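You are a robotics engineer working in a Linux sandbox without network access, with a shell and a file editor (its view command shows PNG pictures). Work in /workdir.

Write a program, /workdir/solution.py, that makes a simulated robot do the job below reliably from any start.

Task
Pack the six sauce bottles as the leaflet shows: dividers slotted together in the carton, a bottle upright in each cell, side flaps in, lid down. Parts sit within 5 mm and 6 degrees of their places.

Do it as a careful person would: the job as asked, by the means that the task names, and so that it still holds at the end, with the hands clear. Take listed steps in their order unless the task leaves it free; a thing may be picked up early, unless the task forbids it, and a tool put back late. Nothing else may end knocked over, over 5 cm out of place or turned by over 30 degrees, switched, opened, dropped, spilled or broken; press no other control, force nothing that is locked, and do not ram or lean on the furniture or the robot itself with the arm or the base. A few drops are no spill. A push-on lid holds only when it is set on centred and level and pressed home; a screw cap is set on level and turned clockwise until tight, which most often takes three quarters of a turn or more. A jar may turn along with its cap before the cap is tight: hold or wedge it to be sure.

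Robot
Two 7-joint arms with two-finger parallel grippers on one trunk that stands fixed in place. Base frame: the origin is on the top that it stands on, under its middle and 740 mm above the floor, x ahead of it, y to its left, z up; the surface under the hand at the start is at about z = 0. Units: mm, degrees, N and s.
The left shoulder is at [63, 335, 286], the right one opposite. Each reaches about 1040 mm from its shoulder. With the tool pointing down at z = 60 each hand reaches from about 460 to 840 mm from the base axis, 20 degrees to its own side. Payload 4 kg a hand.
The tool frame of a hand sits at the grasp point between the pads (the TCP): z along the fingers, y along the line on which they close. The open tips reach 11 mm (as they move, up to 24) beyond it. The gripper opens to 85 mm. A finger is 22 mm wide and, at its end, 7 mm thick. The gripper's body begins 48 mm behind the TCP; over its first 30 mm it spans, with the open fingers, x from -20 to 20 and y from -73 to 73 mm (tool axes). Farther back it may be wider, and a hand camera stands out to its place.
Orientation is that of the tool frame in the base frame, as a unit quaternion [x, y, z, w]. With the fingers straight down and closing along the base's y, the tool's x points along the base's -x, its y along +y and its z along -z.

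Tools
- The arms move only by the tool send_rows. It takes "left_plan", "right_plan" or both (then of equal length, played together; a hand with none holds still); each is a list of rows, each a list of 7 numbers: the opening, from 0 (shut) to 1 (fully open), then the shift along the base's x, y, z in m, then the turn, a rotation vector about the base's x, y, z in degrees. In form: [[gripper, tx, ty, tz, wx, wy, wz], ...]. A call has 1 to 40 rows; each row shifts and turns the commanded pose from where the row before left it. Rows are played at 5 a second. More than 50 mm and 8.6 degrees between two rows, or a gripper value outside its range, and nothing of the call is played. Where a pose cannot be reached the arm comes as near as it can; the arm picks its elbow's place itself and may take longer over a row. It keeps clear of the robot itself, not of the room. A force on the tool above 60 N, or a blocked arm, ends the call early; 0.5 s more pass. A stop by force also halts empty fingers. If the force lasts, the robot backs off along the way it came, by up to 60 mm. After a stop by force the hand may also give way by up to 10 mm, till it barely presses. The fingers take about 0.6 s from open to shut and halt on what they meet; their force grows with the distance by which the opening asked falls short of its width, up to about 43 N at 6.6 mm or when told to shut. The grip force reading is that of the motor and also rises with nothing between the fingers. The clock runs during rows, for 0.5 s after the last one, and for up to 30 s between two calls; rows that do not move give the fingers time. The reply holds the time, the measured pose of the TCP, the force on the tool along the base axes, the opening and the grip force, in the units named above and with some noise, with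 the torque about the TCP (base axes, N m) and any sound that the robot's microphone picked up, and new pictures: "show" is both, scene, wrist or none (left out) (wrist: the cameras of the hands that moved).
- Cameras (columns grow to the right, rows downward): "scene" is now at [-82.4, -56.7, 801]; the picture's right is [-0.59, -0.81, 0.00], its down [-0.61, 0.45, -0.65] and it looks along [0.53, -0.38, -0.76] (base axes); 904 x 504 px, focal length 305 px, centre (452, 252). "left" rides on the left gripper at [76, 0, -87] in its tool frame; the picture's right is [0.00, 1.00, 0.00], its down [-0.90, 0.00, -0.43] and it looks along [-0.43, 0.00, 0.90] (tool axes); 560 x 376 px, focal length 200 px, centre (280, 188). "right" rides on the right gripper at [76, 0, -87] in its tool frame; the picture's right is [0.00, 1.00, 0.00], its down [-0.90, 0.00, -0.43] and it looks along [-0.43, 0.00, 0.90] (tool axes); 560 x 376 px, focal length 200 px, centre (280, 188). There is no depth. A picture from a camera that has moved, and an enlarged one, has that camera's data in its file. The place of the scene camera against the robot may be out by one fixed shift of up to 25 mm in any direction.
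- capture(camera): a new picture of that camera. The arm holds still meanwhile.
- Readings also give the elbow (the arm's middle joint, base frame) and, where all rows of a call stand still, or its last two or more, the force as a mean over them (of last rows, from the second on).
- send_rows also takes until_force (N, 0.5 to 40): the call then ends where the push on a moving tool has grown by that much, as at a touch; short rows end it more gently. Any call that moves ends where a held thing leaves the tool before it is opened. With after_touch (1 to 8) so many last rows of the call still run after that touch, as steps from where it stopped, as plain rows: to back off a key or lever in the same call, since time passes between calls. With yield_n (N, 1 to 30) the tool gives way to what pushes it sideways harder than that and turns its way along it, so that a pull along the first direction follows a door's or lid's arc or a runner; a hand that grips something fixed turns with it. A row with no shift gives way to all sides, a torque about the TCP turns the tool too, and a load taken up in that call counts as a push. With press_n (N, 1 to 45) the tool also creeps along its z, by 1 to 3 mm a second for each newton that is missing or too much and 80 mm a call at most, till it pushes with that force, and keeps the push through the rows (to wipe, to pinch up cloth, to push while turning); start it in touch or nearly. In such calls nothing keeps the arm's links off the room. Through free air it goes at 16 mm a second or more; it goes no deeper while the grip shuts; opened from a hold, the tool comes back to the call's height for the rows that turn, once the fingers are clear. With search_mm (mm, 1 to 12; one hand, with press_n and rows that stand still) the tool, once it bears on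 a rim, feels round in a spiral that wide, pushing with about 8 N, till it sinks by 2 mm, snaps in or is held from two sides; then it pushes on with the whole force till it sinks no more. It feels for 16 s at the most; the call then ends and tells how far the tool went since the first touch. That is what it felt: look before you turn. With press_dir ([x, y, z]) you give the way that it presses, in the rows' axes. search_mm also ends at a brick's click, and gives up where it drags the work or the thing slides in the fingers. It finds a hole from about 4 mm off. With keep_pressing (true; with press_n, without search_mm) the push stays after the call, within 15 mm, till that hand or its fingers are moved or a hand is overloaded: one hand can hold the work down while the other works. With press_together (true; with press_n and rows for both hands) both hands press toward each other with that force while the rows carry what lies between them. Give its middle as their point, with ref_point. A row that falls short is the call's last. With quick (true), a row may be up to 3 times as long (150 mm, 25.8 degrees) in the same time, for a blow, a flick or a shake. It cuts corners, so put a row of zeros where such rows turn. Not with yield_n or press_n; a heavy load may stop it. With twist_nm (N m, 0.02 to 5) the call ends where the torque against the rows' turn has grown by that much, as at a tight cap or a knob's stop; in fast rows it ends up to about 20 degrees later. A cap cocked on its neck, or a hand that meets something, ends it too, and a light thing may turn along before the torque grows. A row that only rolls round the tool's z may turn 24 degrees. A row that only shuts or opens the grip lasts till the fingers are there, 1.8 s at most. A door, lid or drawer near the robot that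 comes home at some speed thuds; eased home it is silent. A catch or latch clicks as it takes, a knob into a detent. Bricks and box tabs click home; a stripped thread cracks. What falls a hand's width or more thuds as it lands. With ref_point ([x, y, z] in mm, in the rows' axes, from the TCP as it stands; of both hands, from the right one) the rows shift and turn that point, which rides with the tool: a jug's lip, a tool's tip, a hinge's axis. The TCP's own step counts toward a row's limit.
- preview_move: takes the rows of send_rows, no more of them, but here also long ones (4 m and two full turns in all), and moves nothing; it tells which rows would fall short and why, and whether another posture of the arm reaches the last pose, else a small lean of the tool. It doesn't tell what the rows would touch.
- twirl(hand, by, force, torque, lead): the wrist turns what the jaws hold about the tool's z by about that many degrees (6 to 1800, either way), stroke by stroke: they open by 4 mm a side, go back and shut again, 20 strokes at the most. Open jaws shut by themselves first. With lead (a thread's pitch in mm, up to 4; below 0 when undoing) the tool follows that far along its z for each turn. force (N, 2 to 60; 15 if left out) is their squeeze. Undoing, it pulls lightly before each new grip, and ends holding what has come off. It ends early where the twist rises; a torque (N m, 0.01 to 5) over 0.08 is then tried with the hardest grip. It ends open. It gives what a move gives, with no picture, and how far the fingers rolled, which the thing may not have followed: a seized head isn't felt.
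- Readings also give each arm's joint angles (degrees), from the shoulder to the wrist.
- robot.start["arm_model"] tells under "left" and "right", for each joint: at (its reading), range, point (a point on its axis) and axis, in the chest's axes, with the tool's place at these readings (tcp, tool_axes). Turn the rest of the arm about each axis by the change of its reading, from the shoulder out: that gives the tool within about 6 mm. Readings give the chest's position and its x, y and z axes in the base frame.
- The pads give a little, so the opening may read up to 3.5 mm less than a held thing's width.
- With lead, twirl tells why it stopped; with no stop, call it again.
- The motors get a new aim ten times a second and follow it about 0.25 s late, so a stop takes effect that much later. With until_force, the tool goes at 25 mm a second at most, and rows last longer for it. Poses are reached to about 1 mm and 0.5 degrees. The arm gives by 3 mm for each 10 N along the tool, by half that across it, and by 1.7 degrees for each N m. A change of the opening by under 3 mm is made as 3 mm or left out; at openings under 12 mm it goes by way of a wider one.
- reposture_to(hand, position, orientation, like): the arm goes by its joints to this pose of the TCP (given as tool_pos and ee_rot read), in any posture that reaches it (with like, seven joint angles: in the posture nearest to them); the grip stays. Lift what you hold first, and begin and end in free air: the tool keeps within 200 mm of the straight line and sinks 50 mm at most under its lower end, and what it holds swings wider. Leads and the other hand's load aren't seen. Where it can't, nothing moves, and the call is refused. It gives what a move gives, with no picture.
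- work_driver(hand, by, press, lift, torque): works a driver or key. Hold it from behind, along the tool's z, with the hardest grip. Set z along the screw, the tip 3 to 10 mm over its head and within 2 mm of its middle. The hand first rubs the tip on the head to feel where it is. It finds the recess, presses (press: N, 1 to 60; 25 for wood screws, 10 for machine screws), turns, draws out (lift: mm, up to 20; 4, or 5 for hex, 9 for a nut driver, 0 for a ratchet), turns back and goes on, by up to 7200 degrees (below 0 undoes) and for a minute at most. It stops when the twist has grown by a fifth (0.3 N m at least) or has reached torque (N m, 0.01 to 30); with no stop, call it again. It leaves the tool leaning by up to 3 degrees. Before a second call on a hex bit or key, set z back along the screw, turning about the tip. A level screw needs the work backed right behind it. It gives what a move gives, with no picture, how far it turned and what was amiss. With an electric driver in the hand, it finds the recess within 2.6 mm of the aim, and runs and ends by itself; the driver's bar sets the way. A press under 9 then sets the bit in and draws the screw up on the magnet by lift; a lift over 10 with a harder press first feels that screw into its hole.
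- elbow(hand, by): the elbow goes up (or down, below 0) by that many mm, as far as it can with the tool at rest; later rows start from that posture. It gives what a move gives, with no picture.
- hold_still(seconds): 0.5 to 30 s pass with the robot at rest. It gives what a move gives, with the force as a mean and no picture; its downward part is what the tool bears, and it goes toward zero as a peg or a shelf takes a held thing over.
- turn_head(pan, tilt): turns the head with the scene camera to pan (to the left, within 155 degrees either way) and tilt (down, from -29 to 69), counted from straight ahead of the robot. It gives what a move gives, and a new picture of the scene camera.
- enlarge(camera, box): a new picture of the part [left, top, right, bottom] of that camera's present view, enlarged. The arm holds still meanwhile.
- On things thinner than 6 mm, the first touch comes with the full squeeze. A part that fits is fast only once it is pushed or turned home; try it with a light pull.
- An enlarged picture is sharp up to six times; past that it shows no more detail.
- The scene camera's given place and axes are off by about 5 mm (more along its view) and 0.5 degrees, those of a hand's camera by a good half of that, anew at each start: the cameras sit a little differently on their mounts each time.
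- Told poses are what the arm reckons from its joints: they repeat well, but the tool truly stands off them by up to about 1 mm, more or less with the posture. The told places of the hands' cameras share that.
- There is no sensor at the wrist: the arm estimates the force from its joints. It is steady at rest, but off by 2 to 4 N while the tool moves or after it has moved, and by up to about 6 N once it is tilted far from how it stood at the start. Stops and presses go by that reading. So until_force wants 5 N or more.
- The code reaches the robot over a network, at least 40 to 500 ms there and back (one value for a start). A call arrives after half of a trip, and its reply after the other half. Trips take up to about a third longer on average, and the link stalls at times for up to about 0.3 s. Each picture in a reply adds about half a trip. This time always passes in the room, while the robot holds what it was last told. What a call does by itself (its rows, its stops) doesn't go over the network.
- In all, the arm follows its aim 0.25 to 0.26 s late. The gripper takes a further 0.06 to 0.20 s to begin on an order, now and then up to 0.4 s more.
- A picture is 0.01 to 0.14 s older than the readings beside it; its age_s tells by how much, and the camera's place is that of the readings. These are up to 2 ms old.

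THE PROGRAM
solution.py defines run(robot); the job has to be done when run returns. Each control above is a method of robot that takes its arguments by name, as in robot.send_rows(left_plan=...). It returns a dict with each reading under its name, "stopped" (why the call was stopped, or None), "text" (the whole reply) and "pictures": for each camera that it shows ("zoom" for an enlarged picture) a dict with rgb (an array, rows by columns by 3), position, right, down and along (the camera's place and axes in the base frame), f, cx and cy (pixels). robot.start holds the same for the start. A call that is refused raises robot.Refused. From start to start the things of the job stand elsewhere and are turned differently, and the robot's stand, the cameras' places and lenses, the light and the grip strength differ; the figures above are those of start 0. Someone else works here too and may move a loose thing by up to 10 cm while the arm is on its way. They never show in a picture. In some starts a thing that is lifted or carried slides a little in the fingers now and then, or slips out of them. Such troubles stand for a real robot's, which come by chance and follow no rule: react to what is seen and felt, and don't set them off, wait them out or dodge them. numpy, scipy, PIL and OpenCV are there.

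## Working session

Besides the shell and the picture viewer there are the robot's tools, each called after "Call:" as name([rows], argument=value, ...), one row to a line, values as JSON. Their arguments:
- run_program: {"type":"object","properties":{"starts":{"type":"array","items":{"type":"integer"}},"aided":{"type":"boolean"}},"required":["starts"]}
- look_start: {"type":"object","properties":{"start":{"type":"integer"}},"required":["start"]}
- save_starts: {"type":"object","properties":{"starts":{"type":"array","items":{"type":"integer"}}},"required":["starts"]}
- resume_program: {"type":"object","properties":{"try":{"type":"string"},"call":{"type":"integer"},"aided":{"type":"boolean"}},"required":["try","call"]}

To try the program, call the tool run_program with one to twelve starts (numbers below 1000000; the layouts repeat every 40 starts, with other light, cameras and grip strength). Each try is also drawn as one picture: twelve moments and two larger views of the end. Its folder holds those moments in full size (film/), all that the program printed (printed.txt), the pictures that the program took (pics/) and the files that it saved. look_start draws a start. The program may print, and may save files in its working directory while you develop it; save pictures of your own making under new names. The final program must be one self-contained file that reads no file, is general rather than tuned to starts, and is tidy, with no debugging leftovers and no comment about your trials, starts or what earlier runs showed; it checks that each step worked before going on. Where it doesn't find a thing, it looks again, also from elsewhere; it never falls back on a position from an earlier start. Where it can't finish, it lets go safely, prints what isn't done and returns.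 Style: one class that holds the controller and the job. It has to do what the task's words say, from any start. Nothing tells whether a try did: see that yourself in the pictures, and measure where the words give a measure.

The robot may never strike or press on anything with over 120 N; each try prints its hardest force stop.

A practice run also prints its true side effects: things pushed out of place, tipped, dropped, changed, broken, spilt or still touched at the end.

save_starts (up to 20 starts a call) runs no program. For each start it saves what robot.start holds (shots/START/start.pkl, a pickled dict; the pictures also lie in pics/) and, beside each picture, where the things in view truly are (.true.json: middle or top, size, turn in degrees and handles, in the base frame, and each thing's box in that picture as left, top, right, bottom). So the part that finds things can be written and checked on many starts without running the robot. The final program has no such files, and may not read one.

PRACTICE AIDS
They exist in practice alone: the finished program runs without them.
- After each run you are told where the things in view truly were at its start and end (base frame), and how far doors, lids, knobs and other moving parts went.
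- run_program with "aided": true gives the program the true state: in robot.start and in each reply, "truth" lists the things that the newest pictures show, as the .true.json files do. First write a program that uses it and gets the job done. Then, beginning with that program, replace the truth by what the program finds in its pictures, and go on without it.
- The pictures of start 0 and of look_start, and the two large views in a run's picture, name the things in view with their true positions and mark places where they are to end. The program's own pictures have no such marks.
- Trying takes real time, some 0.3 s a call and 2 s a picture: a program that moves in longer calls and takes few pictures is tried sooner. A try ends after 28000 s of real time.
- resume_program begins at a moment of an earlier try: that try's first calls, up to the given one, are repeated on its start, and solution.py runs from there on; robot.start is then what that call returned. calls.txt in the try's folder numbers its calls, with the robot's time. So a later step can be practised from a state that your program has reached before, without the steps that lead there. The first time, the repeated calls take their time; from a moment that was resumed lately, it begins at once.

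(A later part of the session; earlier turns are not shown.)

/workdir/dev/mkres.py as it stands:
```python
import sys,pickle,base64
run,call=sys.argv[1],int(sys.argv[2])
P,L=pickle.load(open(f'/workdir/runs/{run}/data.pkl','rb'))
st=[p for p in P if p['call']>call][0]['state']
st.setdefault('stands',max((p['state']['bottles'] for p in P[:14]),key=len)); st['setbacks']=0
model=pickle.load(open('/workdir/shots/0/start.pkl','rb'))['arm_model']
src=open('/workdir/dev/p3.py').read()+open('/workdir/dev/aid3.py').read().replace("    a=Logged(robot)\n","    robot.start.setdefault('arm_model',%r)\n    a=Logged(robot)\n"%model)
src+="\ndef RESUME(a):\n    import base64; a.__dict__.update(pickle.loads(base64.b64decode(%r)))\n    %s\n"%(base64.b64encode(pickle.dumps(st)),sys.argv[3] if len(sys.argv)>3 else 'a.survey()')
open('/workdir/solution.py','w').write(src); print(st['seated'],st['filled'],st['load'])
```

Call:
resume_program(try="038_start215", call=310, aided=true)

```text
start 215: the program ran to its end; ended at 748 s after 8 calls; force stops 0; side effects: none; picture: runs/039_start215/film.png
truly, at the start (base frame, mm): bottle carton middle [446.0, -320.0, 57.0], turned 55.0 degrees; long divider middle [660.0, -426.0, 50.0], turned -149.0 degrees; short divider middle [636.0, -387.0, 50.0], turned -149.0 degrees; short divider middle [613.0, -348.0, 50.0], turned -149.0 degrees; sauce bottle middle [211.0, -265.0, 52.0], turned -109.0 degrees; sauce bottle middle [410.0, -108.0, 52.0], turned -178.0 degrees; sauce bottle middle [206.0, 123.0, 52.0], turned 94.0 degrees; sauce bottle middle [301.0, 31.0, 52.0], turned 140.0 degrees; sauce bottle middle [158.0, 4.0, 52.0], turned -118.0 degrees; sauce bottle middle [162.0, -137.0, 52.0], turned 103.0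 degrees; bottle carton first side flap middle [391.0, -400.0, 132.0], turned to 118.0 degrees (shut 0.0, open 170.0); leaflet middle [406.0, -632.0, 133.0], turned 144.0 degrees; bottle carton second side flap middle [502.0, -240.0, 132.0], turned to 118.0 degrees (shut 0.0, open 170.0); bottle carton lid middle [380.0, -274.0, 169.0], turned to 112.0 degrees (shut 0.0, open 170.0); divider rest middle [636.0, -387.0, 12.0], turned 121.0 degrees
truly, at the end (base frame, mm): bottle carton middle [447.0, -323.0, 57.0], turned 56.0 degrees; long divider middle [446.0, -324.0, 45.0], turned -124.0 degrees; short divider middle [430.0, -347.0, 45.0], turned 147.0 degrees; short divider middle [463.0, -300.0, 45.0], turned 140.0 degrees; sauce bottle middle [422.0, -308.0, 55.0], turned -141.0 degrees; sauce bottle middle [470.0, -338.0, 55.0], turned 133.0 degrees; sauce bottle middle [297.0, 33.0, 52.0], turned 77.0 degrees; sauce bottle middle [503.0, -292.0, 55.0], turned 166.0 degrees; sauce bottle middle [437.0, -387.0, 55.0], turned -138.0 degrees; sauce bottle middle [641.0, -489.0, 23.0], turned 46.0 degrees; bottle carton lid middle [380.0, -278.0, 169.0], turned to 113.3 degrees (shut 0.0, open 170.0); bottle carton second side flap middle [501.0, -243.0, 132.0], turned to 118.0 degrees (shut 0.0, open 170.0); orange t-shirt middle [-32.0, 160.0, 28.0], its own corners (two of the hem, then the upper outer ends) [[25.0, 191.0, 2.0], [-57.0, 233.0, 2.0], [-98.0, 231.0, 1.0], [57.0, 133.0, 1.0]], the middle of its top edge [-118.0, 104.0, 2.0], 20% lying open; bottle carton first side flap middle [389.0, -407.0, 129.0], turned to 131.7 degrees (shut 0.0, open 170.0)
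truly, parts that move: bottle carton first side flap turns from 0 (shut) to 170 (open) degrees: 118 at the start, 118 to 163.6 on the way, 131.7 at the end; bottle carton second side flap turns from 0 (shut) to 170 (open) degrees: 118 at the start, 118 to 118 on the way, 118 at the end; bottle carton lid turns from 0 (shut) to 170 (open) degrees: 112 at the start, 112 to 113.3 on the way, 113.3 at the end
['6 p0 744.1 set down [309.6  22.6  44.3] [-7.4  6.2 -2.6] inhand [-0.5  0.4  0.6] tilt 4']
[('start', [462.1, -454.0, 271.9]), ('send_rows', [461.9, -453.8, 269.1]), ('elbow', [372.1, -362.1, 567.0]), ('send_rows', [372.1, -361.1, 567.0]), ('capture', None), ('send_rows', [464.1, -339.0, 403.0]), ('send_rows', [469.2, -335.2, 383.0]), ('send_rows', [469.2, -335.2, 383.0]), ('send_rows', [451.0, -345.9, 441.1])]
```

```bash
cd /workdir/dev && sed -i "s/print(st\['seated'\],st\['filled'\],st\['load'\])/print(st['seated'],st['filled'],bool(st['load']))/" mkres.py && cat p3.py aid3.py > ../solution.py; rm -f ../runs/038_start{206,218}/data.pkl; df -h /workdir | tail -1
```

```text
/dev/vda        252G  3.4G   78G   5% /
```

Call:
run_program(starts=[300,303,304,305,307,308,309,312,313,314,316,319], aided=true)

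```text
start 300: the program ran to its end; ended at 1145 s after 559 calls; force stops 0; side effects: none; picture: runs/040_start300/film.png
truly, at the start (base frame, mm): bottle carton middle [243.0, -345.0, 57.0], turned -88.0 degrees; long divider middle [268.0, -678.0, 50.0], turned -146.0 degrees; short divider middle [242.0, -641.0, 50.0], turned -146.0 degrees; short divider middle [217.0, -603.0, 50.0], turned -146.0 degrees; sauce bottle middle [330.0, -485.0, 52.0], turned -73.0 degrees; sauce bottle middle [249.0, -135.0, 52.0], turned 161.0 degrees; sauce bottle middle [356.0, -154.0, 52.0], turned 107.0 degrees; sauce bottle middle [286.0, -20.0, 52.0], turned 164.0 degrees; sauce bottle middle [437.0, -284.0, 52.0], turned -8.0 degrees; sauce bottle middle [112.0, -151.0, 52.0], turned -48.0 degrees; leaflet middle [23.0, -624.0, 133.0], turned 87.0 degrees; divider rest middle [242.0, -641.0, 12.0], turned 124.0 degrees; bottle carton second side flap middle [246.0, -442.0, 132.0], turned to 118.0 degrees (shut 0.0, open 170.0); bottle carton first side flap middle [240.0, -248.0, 132.0], turned to 118.0 degrees (shut 0.0, open 170.0); bottle carton lid middle [323.0, -343.0, 169.0], turned to 112.0 degrees (shut 0.0, open 170.0)
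truly, at the end (base frame, mm): bottle carton middle [229.0, -355.0, 57.0], turned -96.0 degrees; sauce bottle middle [193.0, -410.0, 55.0], turned 43.0 degrees; sauce bottle middle [207.0, -294.0, 55.0], turned 9.0 degrees; sauce bottle middle [258.0, -358.0, 55.0], turned -77.0 degrees; sauce bottle middle [264.0, -300.0, 55.0], turned 143.0 degrees; sauce bottle middle [252.0, -416.0, 55.0], turned -60.0 degrees; bottle carton lid middle [229.0, -355.0, 116.0], turned to 0.0 degrees (shut 0.0, open 170.0)
truly, parts that move: bottle carton second side flap turns from 0 (shut) to 170 (open) degrees: 118 at the start, 0.5 to 118.8 on the way, 0.5 at the end; bottle carton first side flap turns from 0 (shut) to 170 (open) degrees: 118 at the start, 0.5 to 123.1 on the way, 0.5 at the end; bottle carton lid turns from 0 (shut) to 170 (open) degrees: 112 at the start, -0 to 134.3 on the way, 0 at the end
Setback: a divider does not go down to the carton's floor
Setback: the carton is not where it was
The bottles are packed, the side flaps are in and the lid is down.

start 303: the program ran to its end; ended at 822 s after 374 calls; force stops 0; side effects: none; picture: runs/040_start303/film.png
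truly, at the start (base frame, mm): bottle carton middle [350.0, -510.0, 57.0], turned -104.0 degrees; long divider middle [363.0, -829.0, 50.0], turned -176.0 degrees; short divider middle [360.0, -784.0, 50.0], turned -176.0 degrees; short divider middle [357.0, -739.0, 50.0], turned -176.0 degrees; sauce bottle middle [214.0, -470.0, 52.0], turned -95.0 degrees; sauce bottle middle [427.0, -201.0, 52.0], turned 46.0 degrees; sauce bottle middle [57.0, -146.0, 52.0], turned -66.0 degrees; sauce bottle middle [402.0, -367.0, 52.0], turned 1.0 degrees; sauce bottle middle [211.0, -380.0, 52.0], turned -147.0 degrees; sauce bottle middle [203.0, -133.0, 52.0], turned -14.0 degrees; bottle carton second side flap middle [328.0, -604.0, 132.0], turned to 118.0 degrees (shut 0.0, open 170.0); leaflet middle [1.0, -635.0, 133.0], turned 78.0 degrees; bottle carton lid middle [428.0, -528.0, 169.0], turned to 112.0 degrees (shut 0.0, open 170.0); bottle carton first side flap middle [373.0, -415.0, 132.0], turned to 118.0 degrees (shut 0.0, open 170.0); orange t-shirt middle [240.0, 86.0, 28.0], its own corners (two of the hem, then the upper outer ends) [[303.0, 68.0, 2.0], [274.0, 155.0, 2.0], [244.0, 182.0, 1.0], [284.0, 4.0, 1.0]], the middle of its top edge [140.0, 107.0, 2.0], 20% lying open; divider rest middle [360.0, -784.0, 12.0], turned 94.0 degrees
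truly, at the end (base frame, mm): bottle carton middle [343.0, -512.0, 57.0], turned -104.0 degrees; sauce bottle middle [386.0, -465.0, 55.0], turned 134.0 degrees; sauce bottle middle [358.0, -575.0, 55.0], turned 46.0 degrees; bottle carton lid middle [343.0, -512.0, 116.0], turned to 0.0 degrees (shut 0.0, open 170.0)
truly, parts that move: bottle carton second side flap turns from 0 (shut) to 170 (open) degrees: 118 at the start, 0.3 to 118.5 on the way, 0.5 at the end; bottle carton lid turns from 0 (shut) to 170 (open) degrees: 112 at the start, -0 to 135 on the way, 0 at the end; bottle carton first side flap turns from 0 (shut) to 170 (open) degrees: 118 at the start, 0.5 to 118.4 on the way, 0.5 at the end
The bottles are packed, the side flaps are in and the lid is down.

start 304: the program ran to its end; ended at 846 s after 378 calls; force stops 0; side effects: none; picture: runs/040_start304/film.png
truly, at the start (base frame, mm): bottle carton middle [333.0, -511.0, 57.0], turned 40.0 degrees; long divider middle [316.0, -785.0, 50.0], turned -162.0 degrees; short divider middle [302.0, -742.0, 50.0], turned -162.0 degrees; short divider middle [288.0, -699.0, 50.0], turned -162.0 degrees; sauce bottle middle [451.0, -339.0, 52.0], turned -75.0 degrees; sauce bottle middle [489.0, -221.0, 52.0], turned -93.0 degrees; sauce bottle middle [325.0, -243.0, 52.0], turned 180.0 degrees; sauce bottle middle [489.0, -539.0, 52.0], turned 72.0 degrees; sauce bottle middle [204.0, -354.0, 52.0], turned -61.0 degrees; sauce bottle middle [349.0, -171.0, 52.0], turned 152.0 degrees; leaflet middle [37.0, -664.0, 133.0], turned 104.0 degrees; bottle carton first side flap middle [258.0, -573.0, 132.0], turned to 118.0 degrees (shut 0.0, open 170.0); bottle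 carton lid middle [282.0, -449.0, 169.0], turned to 112.0 degrees (shut 0.0, open 170.0); divider rest middle [302.0, -742.0, 12.0], turned 108.0 degrees; orange t-shirt middle [290.0, 136.0, 28.0], its own corners (two of the hem, then the upper outer ends) [[353.0, 118.0, 2.0], [324.0, 205.0, 2.0], [294.0, 232.0, 1.0], [334.0, 54.0, 1.0]], the middle of its top edge [190.0, 157.0, 2.0], 20% lying open
truly, at the end (base frame, mm): bottle carton middle [337.0, -517.0, 57.0], turned 38.0 degrees; sauce bottle middle [401.0, -504.0, 55.0], turned 173.0 degrees; sauce bottle middle [273.0, -528.0, 55.0], turned -9.0 degrees; sauce bottle middle [364.0, -458.0, 55.0], turned 79.0 degrees; sauce bottle middle [354.0, -540.0, 55.0], turned 70.0 degrees; bottle carton lid middle [337.0, -517.0, 116.0], turned to 0.0 degrees (shut 0.0, open 170.0)
truly, parts that move: bottle carton first side flap turns from 0 (shut) to 170 (open) degrees: 118 at the start, 0.4 to 119.1 on the way, 0.5 at the end; bottle carton lid turns from 0 (shut) to 170 (open) degrees: 112 at the start, -0 to 134.6 on the way, 0 at the end; bottle carton second side flap turns from 0 (shut) to 170 (open) degrees: 118 at the start, 0.4 to 119.1 on the way, 0.5 at the end
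The bottles are packed, the side flaps are in and the lid is down.

start 305: the program ran to its end; ended at 851 s after 379 calls; force stops 0; side effects: none; picture: runs/040_start305/film.png
truly, at the start (base frame, mm): bottle carton middle [267.0, -539.0, 57.0], turned -163.0 degrees; long divider middle [266.0, -780.0, 50.0], turned 179.0 degrees; short divider middle [267.0, -735.0, 50.0], turned 179.0 degrees; short divider middle [267.0, -690.0, 50.0], turned 179.0 degrees; sauce bottle middle [379.0, -301.0, 52.0], turned -132.0 degrees; sauce bottle middle [314.0, -106.0, 52.0], turned -119.0 degrees; sauce bottle middle [327.0, -208.0, 52.0], turned -77.0 degrees; sauce bottle middle [169.0, -309.0, 52.0], turned 172.0 degrees; sauce bottle middle [166.0, -232.0, 52.0], turned -130.0 degrees; sauce bottle middle [194.0, -74.0, 52.0], turned 163.0 degrees; bottle carton second side flap middle [174.0, -567.0, 132.0], turned to 118.0 degrees (shut 0.0, open 170.0); leaflet middle [-30.0, -655.0, 133.0], turned 108.0 degrees; bottle carton lid middle [290.0, -615.0, 169.0], turned to 112.0 degrees (shut 0.0, open 170.0); divider rest middle [267.0, -735.0, 12.0], turned 89.0 degrees; bottle carton first side flap middle [360.0, -511.0, 132.0], turned to 118.0 degrees (shut 0.0, open 170.0)
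truly, at the end (base frame, mm): bottle carton middle [295.0, -513.0, 57.0], turned -164.0 degrees; sauce bottle middle [247.0, -555.0, 55.0], turned -162.0 degrees; sauce bottle middle [359.0, -523.0, 55.0], turned 166.0 degrees; sauce bottle middle [231.0, -499.0, 55.0], turned 118.0 degrees; bottle carton lid middle [295.0, -513.0, 116.0], turned to 0.0 degrees (shut 0.0, open 170.0)
truly, parts that move: bottle carton second side flap turns from 0 (shut) to 170 (open) degrees: 118 at the start, 0.5 to 119.1 on the way, 0.5 at the end; bottle carton lid turns from 0 (shut) to 170 (open) degrees: 112 at the start, -0 to 134.2 on the way, 0 at the end; bottle carton first side flap turns from 0 (shut) to 170 (open) degrees: 118 at the start, 0.3 to 119.1 on the way, 0.5 at the end
The bottles are packed, the side flaps are in and the lid is down.

start 307: the program ran to its end; ended at 1129 s after 427 calls; force stops 0; side effects: none; picture: runs/040_start307/film.png
truly, at the start (base frame, mm): bottle carton middle [277.0, -536.0, 57.0], turned 94.0 degrees; long divider middle [268.0, -850.0, 50.0], turned 156.0 degrees; short divider middle [286.0, -809.0, 50.0], turned 156.0 degrees; short divider middle [305.0, -768.0, 50.0], turned 156.0 degrees; sauce bottle middle [293.0, -362.0, 52.0], turned 129.0 degrees; sauce bottle middle [396.0, -488.0, 52.0], turned -167.0 degrees; sauce bottle middle [400.0, -226.0, 52.0], turned 45.0 degrees; sauce bottle middle [313.0, -109.0, 52.0], turned 72.0 degrees; sauce bottle middle [374.0, -403.0, 52.0], turned -92.0 degrees; sauce bottle middle [159.0, -363.0, 52.0], turned -23.0 degrees; bottle carton first side flap middle [283.0, -633.0, 132.0], turned to 118.0 degrees (shut 0.0, open 170.0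); bottle carton lid middle [197.0, -541.0, 169.0], turned to 112.0 degrees (shut 0.0, open 170.0); bottle carton second side flap middle [270.0, -438.0, 132.0], turned to 118.0 degrees (shut 0.0, open 170.0); divider rest middle [286.0, -809.0, 12.0], turned 66.0 degrees; orange t-shirt middle [240.0, 86.0, 28.0], its own corners (two of the hem, then the upper outer ends) [[303.0, 68.0, 2.0], [274.0, 155.0, 2.0], [244.0, 182.0, 1.0], [284.0, 4.0, 1.0]], the middle of its top edge [140.0, 107.0, 2.0], 20% lying open
truly, at the end (base frame, mm): bottle carton middle [287.0, -532.0, 57.0], turned 94.0 degrees; sauce bottle middle [312.0, -472.0, 55.0], turned 115.0 degrees; sauce bottle middle [262.0, -593.0, 55.0], turned -163.0 degrees; sauce bottle middle [253.0, -477.0, 55.0], turned 79.0 degrees; sauce bottle middle [321.0, -589.0, 55.0], turned -90.0 degrees; sauce bottle middle [316.0, -530.0, 55.0], turned -133.0 degrees; bottle carton second side flap middle [282.0, -468.0, 112.0], turned to 0.5 degrees (shut 0.0, open 170.0); bottle carton lid middle [287.0, -532.0, 116.0], turned to 0.0 degrees (shut 0.0, open 170.0)
truly, parts that move: bottle carton first side flap turns from 0 (shut) to 170 (open) degrees: 118 at the start, 0.5 to 119 on the way, 0.5 at the end; bottle carton lid turns from 0 (shut) to 170 (open) degrees: 112 at the start, -0 to 134.5 on the way, 0 at the end; bottle carton second side flap turns from 0 (shut) to 170 (open) degrees: 118 at the start, 0.5 to 119 on the way, 0.5 at the end
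Setback: a part slipped out of the fingers
The bottles are packed, the side flaps are in and the lid is down.

start 308: the program ran to its end; ended at 906 s after 400 calls; force stops 0; side effects: none; picture: runs/040_start308/film.png
truly, at the start (base frame, mm): bottle carton middle [438.0, -611.0, 57.0], turned 106.0 degrees; long divider middle [215.0, -772.0, 50.0], turned 146.0 degrees; short divider middle [240.0, -735.0, 50.0], turned 146.0 degrees; short divider middle [265.0, -697.0, 50.0], turned 146.0 degrees; sauce bottle middle [200.0, -588.0, 52.0], turned -111.0 degrees; sauce bottle middle [481.0, -197.0, 52.0], turned -63.0 degrees; sauce bottle middle [381.0, -363.0, 52.0], turned -164.0 degrees; sauce bottle middle [223.0, -489.0, 52.0], turned 148.0 degrees; sauce bottle middle [210.0, -383.0, 52.0], turned 76.0 degrees; sauce bottle middle [290.0, -99.0, 52.0], turned 92.0 degrees; leaflet middle [-30.0, -635.0, 133.0], turned 92.0 degrees; bottle carton lid middle [361.0, -633.0, 169.0], turned to 112.0 degrees (shut 0.0, open 170.0); divider rest middle [240.0, -735.0, 12.0], turned 56.0 degrees; orange t-shirt middle [290.0, 136.0, 28.0], its own corners (two of the hem, then the upper outer ends) [[353.0, 118.0, 2.0], [324.0, 205.0, 2.0], [294.0, 232.0, 1.0], [334.0, 54.0, 1.0]], the middle of its top edge [190.0, 157.0, 2.0], 20% lying open; bottle carton second side flap middle [411.0, -517.0, 132.0], turned to 118.0 degrees (shut 0.0, open 170.0); bottle carton first side flap middle [464.0, -705.0, 132.0], turned to 118.0 degrees (shut 0.0, open 170.0)
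truly, at the end (base frame, mm): bottle carton middle [443.0, -609.0, 57.0], turned 105.0 degrees; sauce bottle middle [401.0, -561.0, 55.0], turned 147.0 degrees; sauce bottle middle [488.0, -658.0, 55.0], turned 91.0 degrees; sauce bottle middle [458.0, -547.0, 55.0], turned 148.0 degrees; sauce bottle middle [431.0, -674.0, 55.0], turned -164.0 degrees; bottle carton second side flap middle [427.0, -547.0, 112.0], turned to 0.5 degrees (shut 0.0, open 170.0); bottle carton lid middle [443.0, -609.0, 116.0], turned to 0.0 degrees (shut 0.0, open 170.0)
truly, parts that move: bottle carton lid turns from 0 (shut) to 170 (open) degrees: 112 at the start, -0 to 135.7 on the way, 0 at the end; bottle carton second side flap turns from 0 (shut) to 170 (open) degrees: 118 at the start, -0 to 118.6 on the way, 0.5 at the end; bottle carton first side flap turns from 0 (shut) to 170 (open) degrees: 118 at the start, -0 to 119.1 on the way, 0.5 at the end
The bottles are packed, the side flaps are in and the lid is down.

start 309: the program ran to its end; ended at 956 s after 406 calls; force stops 0; side effects: none; picture: runs/040_start309/film.png
truly, at the start (base frame, mm): bottle carton middle [275.0, -603.0, 57.0], turned -93.0 degrees; long divider middle [377.0, -843.0, 50.0], turned -171.0 degrees; short divider middle [370.0, -799.0, 50.0], turned -171.0 degrees; short divider middle [363.0, -754.0, 50.0], turned -171.0 degrees; sauce bottle middle [499.0, -163.0, 52.0], turned -52.0 degrees; sauce bottle middle [345.0, -394.0, 52.0], turned -133.0 degrees; sauce bottle middle [468.0, -353.0, 52.0], turned 131.0 degrees; sauce bottle middle [493.0, -544.0, 52.0], turned 142.0 degrees; sauce bottle middle [289.0, -221.0, 52.0], turned 113.0 degrees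; sauce bottle middle [551.0, -343.0, 52.0], turned -92.0 degrees; bottle carton second side flap middle [270.0, -700.0, 132.0], turned to 118.0 degrees (shut 0.0, open 170.0); bottle carton lid middle [354.0, -607.0, 169.0], turned to 112.0 degrees (shut 0.0, open 170.0); bottle carton first side flap middle [279.0, -506.0, 132.0], turned to 118.0 degrees (shut 0.0, open 170.0); leaflet middle [53.0, -761.0, 133.0], turned 98.0 degrees; orange t-shirt middle [340.0, 86.0, 28.0], its own corners (two of the hem, then the upper outer ends) [[403.0, 68.0, 2.0], [374.0, 155.0, 2.0], [344.0, 182.0, 1.0], [384.0, 4.0, 1.0]], the middle of its top edge [240.0, 107.0, 2.0], 20% lying open; divider rest middle [370.0, -799.0, 12.0], turned 99.0 degrees
truly, at the end (base frame, mm): bottle carton middle [272.0, -608.0, 57.0], turned -96.0 degrees; sauce bottle middle [252.0, -548.0, 55.0], turned 167.0 degrees; sauce bottle middle [236.0, -663.0, 55.0], turned 176.0 degrees; sauce bottle middle [243.0, -607.0, 55.0], turned 80.0 degrees; sauce bottle middle [308.0, -555.0, 55.0], turned -88.0 degrees; sauce bottle middle [296.0, -668.0, 55.0], turned -38.0 degrees; bottle carton lid middle [272.0, -608.0, 116.0], turned to 0.0 degrees (shut 0.0, open 170.0)
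truly, parts that move: bottle carton second side flap turns from 0 (shut) to 170 (open) degrees: 118 at the start, 0.5 to 152.5 on the way, 0.5 at the end; bottle carton lid turns from 0 (shut) to 170 (open) degrees: 112 at the start, -0 to 135.5 on the way, 0 at the end; bottle carton first side flap turns from 0 (shut) to 170 (open) degrees: 118 at the start, 0.5 to 118.6 on the way, 0.5 at the end
Setback: a bottle is not where it should be
The bottles are packed, the side flaps are in and the lid is down.

start 312: the program ran to its end; ended at 917 s after 421 calls; force stops 0; side effects: none; picture: runs/040_start312/film.png
truly, at the start (base frame, mm): bottle carton middle [257.0, -541.0, 57.0], turned 116.0 degrees; long divider middle [345.0, -828.0, 50.0], turned 168.0 degrees; short divider middle [354.0, -784.0, 50.0], turned 168.0 degrees; short divider middle [364.0, -740.0, 50.0], turned 168.0 degrees; sauce bottle middle [420.0, -243.0, 52.0], turned -56.0 degrees; sauce bottle middle [174.0, -301.0, 52.0], turned 70.0 degrees; sauce bottle middle [490.0, -478.0, 52.0], turned -123.0 degrees; sauce bottle middle [454.0, -659.0, 52.0], turned 86.0 degrees; sauce bottle middle [325.0, -177.0, 52.0], turned 146.0 degrees; sauce bottle middle [364.0, -384.0, 52.0], turned -66.0 degrees; bottle carton lid middle [185.0, -576.0, 169.0], turned to 112.0 degrees (shut 0.0, open 170.0); bottle carton first side flap middle [300.0, -629.0, 132.0], turned to 118.0 degrees (shut 0.0, open 170.0); bottle carton second side flap middle [214.0, -454.0, 132.0], turned to 118.0 degrees (shut 0.0, open 170.0); leaflet middle [2.0, -677.0, 133.0], turned 98.0 degrees; divider rest middle [354.0, -784.0, 12.0], turned 78.0 degrees; orange t-shirt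 middle [290.0, 36.0, 28.0], its own corners (two of the hem, then the upper outer ends) [[353.0, 18.0, 2.0], [324.0, 105.0, 2.0], [294.0, 132.0, 1.0], [334.0, -46.0, 1.0]], the middle of its top edge [190.0, 57.0, 2.0], 20% lying open
truly, at the end (base frame, mm): bottle carton middle [264.0, -538.0, 57.0], turned 115.0 degrees; sauce bottle middle [290.0, -526.0, 55.0], turned -91.0 degrees; sauce bottle middle [214.0, -499.0, 55.0], turned -27.0 degrees; sauce bottle middle [314.0, -577.0, 55.0], turned 22.0 degrees; sauce bottle middle [264.0, -474.0, 55.0], turned -86.0 degrees; bottle carton lid middle [264.0, -538.0, 116.0], turned to 0.0 degrees (shut 0.0, open 170.0); bottle carton second side flap middle [236.0, -480.0, 112.0], turned to 0.5 degrees (shut 0.0, open 170.0)
truly, parts that move: bottle carton lid turns from 0 (shut) to 170 (open) degrees: 112 at the start, -0 to 134.6 on the way, 0 at the end; bottle carton first side flap turns from 0 (shut) to 170 (open) degrees: 118 at the start, 0 to 118.9 on the way, 0.5 at the end; bottle carton second side flap turns from 0 (shut) to 170 (open) degrees: 118 at the start, 0.5 to 118.9 on the way, 0.5 at the end
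Setback: a part slipped out of the fingers
The bottles are packed, the side flaps are in and the lid is down.

start 313: the program ran to its end; ended at 1243 s after 538 calls; force stops 0; side effects: none; picture: runs/040_start313/film.png
truly, at the start (base frame, mm): bottle carton middle [338.0, -430.0, 57.0], turned 117.0 degrees; long divider middle [350.0, -683.0, 50.0], turned 143.0 degrees; short divider middle [377.0, -647.0, 50.0], turned 143.0 degrees; short divider middle [405.0, -612.0, 50.0], turned 143.0 degrees; sauce bottle middle [489.0, -189.0, 52.0], turned 33.0 degrees; sauce bottle middle [535.0, -283.0, 52.0], turned 152.0 degrees; sauce bottle middle [396.0, -256.0, 52.0], turned 56.0 degrees; sauce bottle middle [434.0, -66.0, 52.0], turned 16.0 degrees; sauce bottle middle [482.0, -422.0, 52.0], turned -95.0 degrees; sauce bottle middle [352.0, -132.0, 52.0], turned -95.0 degrees; bottle carton lid middle [267.0, -466.0, 169.0], turned to 112.0 degrees (shut 0.0, open 170.0); bottle carton first side flap middle [382.0, -517.0, 132.0], turned to 118.0 degrees (shut 0.0, open 170.0); bottle carton second side flap middle [294.0, -343.0, 132.0], turned to 118.0 degrees (shut 0.0, open 170.0); divider rest middle [377.0, -647.0, 12.0], turned 53.0 degrees; orange t-shirt middle [340.0, 186.0, 28.0], its own corners (two of the hem, then the upper outer ends) [[403.0, 168.0, 2.0], [374.0, 255.0, 2.0], [344.0, 282.0, 1.0], [384.0, 104.0, 1.0]], the middle of its top edge [240.0, 207.0, 2.0], 20% lying open; leaflet middle [62.0, -648.0, 133.0], turned 79.0 degrees
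truly, at the end (base frame, mm): bottle carton middle [347.0, -429.0, 57.0], turned 116.0 degrees; sauce bottle middle [401.0, -467.0, 55.0], turned -77.0 degrees; sauce bottle middle [297.0, -389.0, 55.0], turned -122.0 degrees; sauce bottle middle [320.0, -442.0, 55.0], turned 67.0 degrees; sauce bottle middle [346.0, -493.0, 55.0], turned -135.0 degrees; sauce bottle middle [375.0, -415.0, 55.0], turned -114.0 degrees; sauce bottle middle [349.0, -363.0, 55.0], turned -159.0 degrees; bottle carton first side flap middle [376.0, -486.0, 112.0], turned to 0.5 degrees (shut 0.0, open 170.0); bottle carton lid middle [347.0, -429.0, 116.0], turned to 0.0 degrees (shut 0.0, open 170.0); bottle carton second side flap middle [319.0, -371.0, 112.0], turned to 0.5 degrees (shut 0.0, open 170.0)
truly, parts that move: bottle carton lid turns from 0 (shut) to 170 (open) degrees: 112 at the start, -0 to 134.9 on the way, 0 at the end; bottle carton first side flap turns from 0 (shut) to 170 (open) degrees: 118 at the start, 0.1 to 118.8 on the way, 0.5 at the end; bottle carton second side flap turns from 0 (shut) to 170 (open) degrees: 118 at the start, 0.5 to 118.8 on the way, 0.5 at the end
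Setback: a part slipped out of the fingers
Setback: stopped in row 7 (right hand): the held thing left the tool; the commanded pose is now the measured one
Setback: a part slipped out of the fingers
The bottles are packed, the side flaps are in and the lid is down.

start 314: the program ran to its end; ended at 1128 s after 418 calls; force stops 0; side effects: none; picture: runs/040_start314/film.png
truly, at the start (base frame, mm): bottle carton middle [479.0, -285.0, 57.0], turned -141.0 degrees; long divider middle [726.0, -399.0, 50.0], turned -119.0 degrees; short divider middle [686.0, -378.0, 50.0], turned -119.0 degrees; short divider middle [647.0, -356.0, 50.0], turned -119.0 degrees; sauce bottle middle [211.0, 66.0, 52.0], turned -136.0 degrees; sauce bottle middle [275.0, -12.0, 52.0], turned 108.0 degrees; sauce bottle middle [537.0, -127.0, 52.0], turned -102.0 degrees; sauce bottle middle [393.0, -7.0, 52.0], turned 126.0 degrees; sauce bottle middle [330.0, -268.0, 52.0], turned 133.0 degrees; sauce bottle middle [187.0, -73.0, 52.0], turned -72.0 degrees; bottle carton lid middle [530.0, -347.0, 169.0], turned to 112.0 degrees (shut 0.0, open 170.0); bottle carton second side flap middle [404.0, -347.0, 132.0], turned to 118.0 degrees (shut 0.0, open 170.0); leaflet middle [422.0, -615.0, 133.0], turned 147.0 degrees; bottle carton first side flap middle [554.0, -224.0, 132.0], turned to 118.0 degrees (shut 0.0, open 170.0); divider rest middle [686.0, -378.0, 12.0], turned 151.0 degrees
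truly, at the end (base frame, mm): bottle carton middle [478.0, -281.0, 57.0], turned -142.0 degrees; long divider middle [478.0, -281.0, 45.0], turned -142.0 degrees; short divider middle [500.0, -263.0, 45.0], turned 129.0 degrees; short divider middle [455.0, -299.0, 45.0], turned 128.0 degrees; sauce bottle middle [414.0, -295.0, 55.0], turned 102.0 degrees; sauce bottle middle [542.0, -268.0, 55.0], turned -49.0 degrees; sauce bottle middle [451.0, -338.0, 55.0], turned -88.0 degrees; sauce bottle middle [496.0, -303.0, 55.0], turned -98.0 degrees; bottle carton second side flap middle [427.0, -321.0, 112.0], turned to 0.5 degrees (shut 0.0, open 170.0); bottle carton lid middle [478.0, -281.0, 116.0], turned to 0.0 degrees (shut 0.0, open 170.0); leaflet middle [422.0, -615.0, 133.0], turned 147.0 degrees
truly, parts that move: bottle carton lid turns from 0 (shut) to 170 (open) degrees: 112 at the start, -0 to 134.7 on the way, 0 at the end; bottle carton second side flap turns from 0 (shut) to 170 (open) degrees: 118 at the start, 0.3 to 119 on the way, 0.5 at the end; bottle carton first side flap turns from 0 (shut) to 170 (open) degrees: 118 at the start, 0.5 to 119 on the way, 0.5 at the end
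Setback: a part slipped out of the fingers
The bottles are packed, the side flaps are in and the lid is down.

start 316: the program ran to its end; ended at 939 s after 375 calls; force stops 0; side effects: none; picture: runs/040_start316/film.png
truly, at the start (base frame, mm): bottle carton middle [252.0, -474.0, 57.0], turned 86.0 degrees; long divider middle [291.0, -828.0, 50.0], turned 165.0 degrees; short divider middle [303.0, -784.0, 50.0], turned 165.0 degrees; short divider middle [315.0, -741.0, 50.0], turned 165.0 degrees; sauce bottle middle [376.0, -607.0, 52.0], turned -114.0 degrees; sauce bottle middle [355.0, -145.0, 52.0], turned -80.0 degrees; sauce bottle middle [353.0, -289.0, 52.0], turned 49.0 degrees; sauce bottle middle [444.0, -406.0, 52.0], turned 63.0 degrees; sauce bottle middle [155.0, -265.0, 52.0], turned -15.0 degrees; sauce bottle middle [418.0, -505.0, 52.0], turned -20.0 degrees; bottle carton first side flap middle [245.0, -571.0, 132.0], turned to 118.0 degrees (shut 0.0, open 170.0); bottle carton lid middle [172.0, -468.0, 169.0], turned to 112.0 degrees (shut 0.0, open 170.0); leaflet middle [52.0, -645.0, 133.0], turned 83.0 degrees; bottle carton second side flap middle [258.0, -377.0, 132.0], turned to 118.0 degrees (shut 0.0, open 170.0); divider rest middle [303.0, -784.0, 12.0], turned 75.0 degrees; orange t-shirt middle [240.0, 86.0, 28.0], its own corners (two of the hem, then the upper outer ends) [[303.0, 68.0, 2.0], [274.0, 155.0, 2.0], [244.0, 182.0, 1.0], [284.0, 4.0, 1.0]], the middle of its top edge [140.0, 107.0, 2.0], 20% lying open
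truly, at the end (base frame, mm): bottle carton middle [258.0, -475.0, 57.0], turned 86.0 degrees; sauce bottle middle [226.0, -531.0, 55.0], turned -118.0 degrees; sauce bottle middle [288.0, -477.0, 55.0], turned -114.0 degrees; sauce bottle middle [291.0, -418.0, 55.0], turned -29.0 degrees; sauce bottle middle [284.0, -534.0, 55.0], turned -45.0 degrees; sauce bottle middle [235.0, -418.0, 55.0], turned -145.0 degrees; bottle carton lid middle [258.0, -475.0, 116.0], turned to 0.0 degrees (shut 0.0, open 170.0); bottle carton second side flap middle [262.0, -410.0, 112.0], turned to 0.5 degrees (shut 0.0, open 170.0)
truly, parts that move: bottle carton first side flap turns from 0 (shut) to 170 (open) degrees: 118 at the start, 0.5 to 118.7 on the way, 0.5 at the end; bottle carton lid turns from 0 (shut) to 170 (open) degrees: 112 at the start, -0 to 134.7 on the way, 0 at the end; bottle carton second side flap turns from 0 (shut) to 170 (open) degrees: 118 at the start, 0 to 118.7 on the way, 0.5 at the end
The bottles are packed, the side flaps are in and the lid is down.

start 319: the program ran to its end; ended at 799 s after 383 calls; force stops 0; side effects: none; picture: runs/040_start319/film.png
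truly, at the start (base frame, mm): bottle carton middle [449.0, -488.0, 57.0], turned 3.0 degrees; long divider middle [450.0, -717.0, 50.0], turned -174.0 degrees; short divider middle [446.0, -672.0, 50.0], turned -174.0 degrees; short divider middle [441.0, -627.0, 50.0], turned -174.0 degrees; sauce bottle middle [511.0, -280.0, 52.0], turned 163.0 degrees; sauce bottle middle [271.0, -265.0, 52.0], turned -116.0 degrees; sauce bottle middle [396.0, -333.0, 52.0], turned -28.0 degrees; sauce bottle middle [170.0, -301.0, 52.0], turned -143.0 degrees; sauce bottle middle [489.0, -367.0, 52.0], turned -122.0 degrees; sauce bottle middle [482.0, -178.0, 52.0], turned 169.0 degrees; bottle carton first side flap middle [352.0, -492.0, 132.0], turned to 118.0 degrees (shut 0.0, open 170.0); bottle carton lid middle [446.0, -408.0, 169.0], turned to 112.0 degrees (shut 0.0, open 170.0); bottle carton second side flap middle [547.0, -483.0, 132.0], turned to 118.0 degrees (shut 0.0, open 170.0); divider rest middle [446.0, -672.0, 12.0], turned 96.0 degrees; orange t-shirt middle [340.0, 186.0, 28.0], its own corners (two of the hem, then the upper outer ends) [[403.0, 168.0, 2.0], [374.0, 255.0, 2.0], [344.0, 282.0, 1.0], [384.0, 104.0, 1.0]], the middle of its top edge [240.0, 207.0, 2.0], 20% lying open; leaflet middle [87.0, -653.0, 133.0], turned 107.0 degrees
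truly, at the end (base frame, mm): bottle carton middle [447.0, -497.0, 57.0], turned -3.0 degrees; long divider middle [446.0, -497.0, 45.0], turned 177.0 degrees; short divider middle [475.0, -498.0, 45.0], turned 87.0 degrees; sauce bottle middle [507.0, -470.0, 55.0], turned -95.0 degrees; sauce bottle middle [386.0, -523.0, 55.0], turned -166.0 degrees; sauce bottle middle [445.0, -525.0, 55.0], turned 178.0 degrees; sauce bottle middle [448.0, -467.0, 55.0], turned 111.0 degrees; sauce bottle middle [503.0, -531.0, 55.0], turned -66.0 degrees; sauce bottle middle [393.0, -466.0, 55.0], turned 1.0 degrees; bottle carton lid middle [447.0, -497.0, 116.0], turned to 0.0 degrees (shut 0.0, open 170.0); bottle carton first side flap middle [383.0, -493.0, 112.0], turned to 0.5 degrees (shut 0.0, open 170.0); bottle carton second side flap middle [511.0, -501.0, 112.0], turned to 0.5 degrees (shut 0.0, open 170.0)
truly, parts that move: bottle carton first side flap turns from 0 (shut) to 170 (open) degrees: 118 at the start, 0.2 to 119.1 on the way, 0.5 at the end; bottle carton lid turns from 0 (shut) to 170 (open) degrees: 112 at the start, -0 to 135 on the way, 0 at the end; bottle carton second side flap turns from 0 (shut) to 170 (open) degrees: 118 at the start, 0.5 to 119.1 on the way, 0.5 at the end
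The bottles are packed, the side flaps are in and the lid is down.
```

```bash
cd /workdir/dev; wc -l p3.py aid3.py; python fin.py 040 2>&1 | tail -60
```

```text
 1231 p3.py
   91 aid3.py
 1322 total
040_start300 L 0/0>0 S0 0/1>1 S1 1/0>-1 1.1>0.4 0.5>0.4 0.5>0.2 1.8>0.8 1.8>1.2 1.8>1.0
040_start303 L 0/0>0 S0 0/0>1 S1 1/0>0 2.3>2.4 0.8>0.9 1.3>1.3 2.2>1.1 2.1>3.0 1.0>0.1
040_start304 L 0/0>0 S0 1/1>1 S1 1/0>0 1.9>1.9 1.0>1.0 0.9>0.9 0.8>1.0 1.2>0.5 0.6>0.9
040_start305 L 0/0>0 S0 1/0>-1 S1 1/0>-1 0.9>1.9 0.9>1.9 0.1>0.1 1.1>1.2 0.5>2.1 0.5>1.1
040_start307 L 1/0>0 S0 1/0>0 S1 1/0>-1 1.4>1.1 0.8>1.3 1.4>1.4 2.3>1.6 0.6>0.2 1.1>0.1
040_start308 L 0/0>0 S0 0/0>1 S1 1/0>0 3.9>1.8 0.3>1.1 1.1>0.5 0.3>2.0 0.9>2.5 1.0>1.1
040_start309 L 1/0>0 S0 0/3>1 S1 1/0>-1 2.0>2.0 0.4>1.4 1.5>1.5 3.1>2.9 1.2>1.2 1.0>2.0
040_start312 L 0/0>0 S0 0/0>0 S1 1/0>0 1.1>0.3 2.1>1.5 1.0>1.9 1.5>1.5 1.1>2.0 0.7>0.4
040_start313 L 1/0>0 S0 0/1>1 S1 1/0>0 0.9>0.9 0.5>1.6 1.0>1.0 1.6>2.9 0.3>1.8 1.9>2.3
040_start314 L 0/0>0 S0 1/1>1 S1 0/1>0 0.5>0.5 2.4>1.8 0.9>0.9 1.1>0.6 0.5>1.2 0.9>0.9
040_start316 L 1/0>0 S0 0/1>1 S1 0/0>0 1.0>1.0 3.0>3.4 1.1>1.0 1.4>1.4 1.3>1.2 1.0>1.1
040_start319 L 1/0>0 S0 1/0>0 S1 1/0>0 2.4>2.6 0.4>1.2 1.8>1.2 1.9>1.6 1.1>2.0 1.1>1.1
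```

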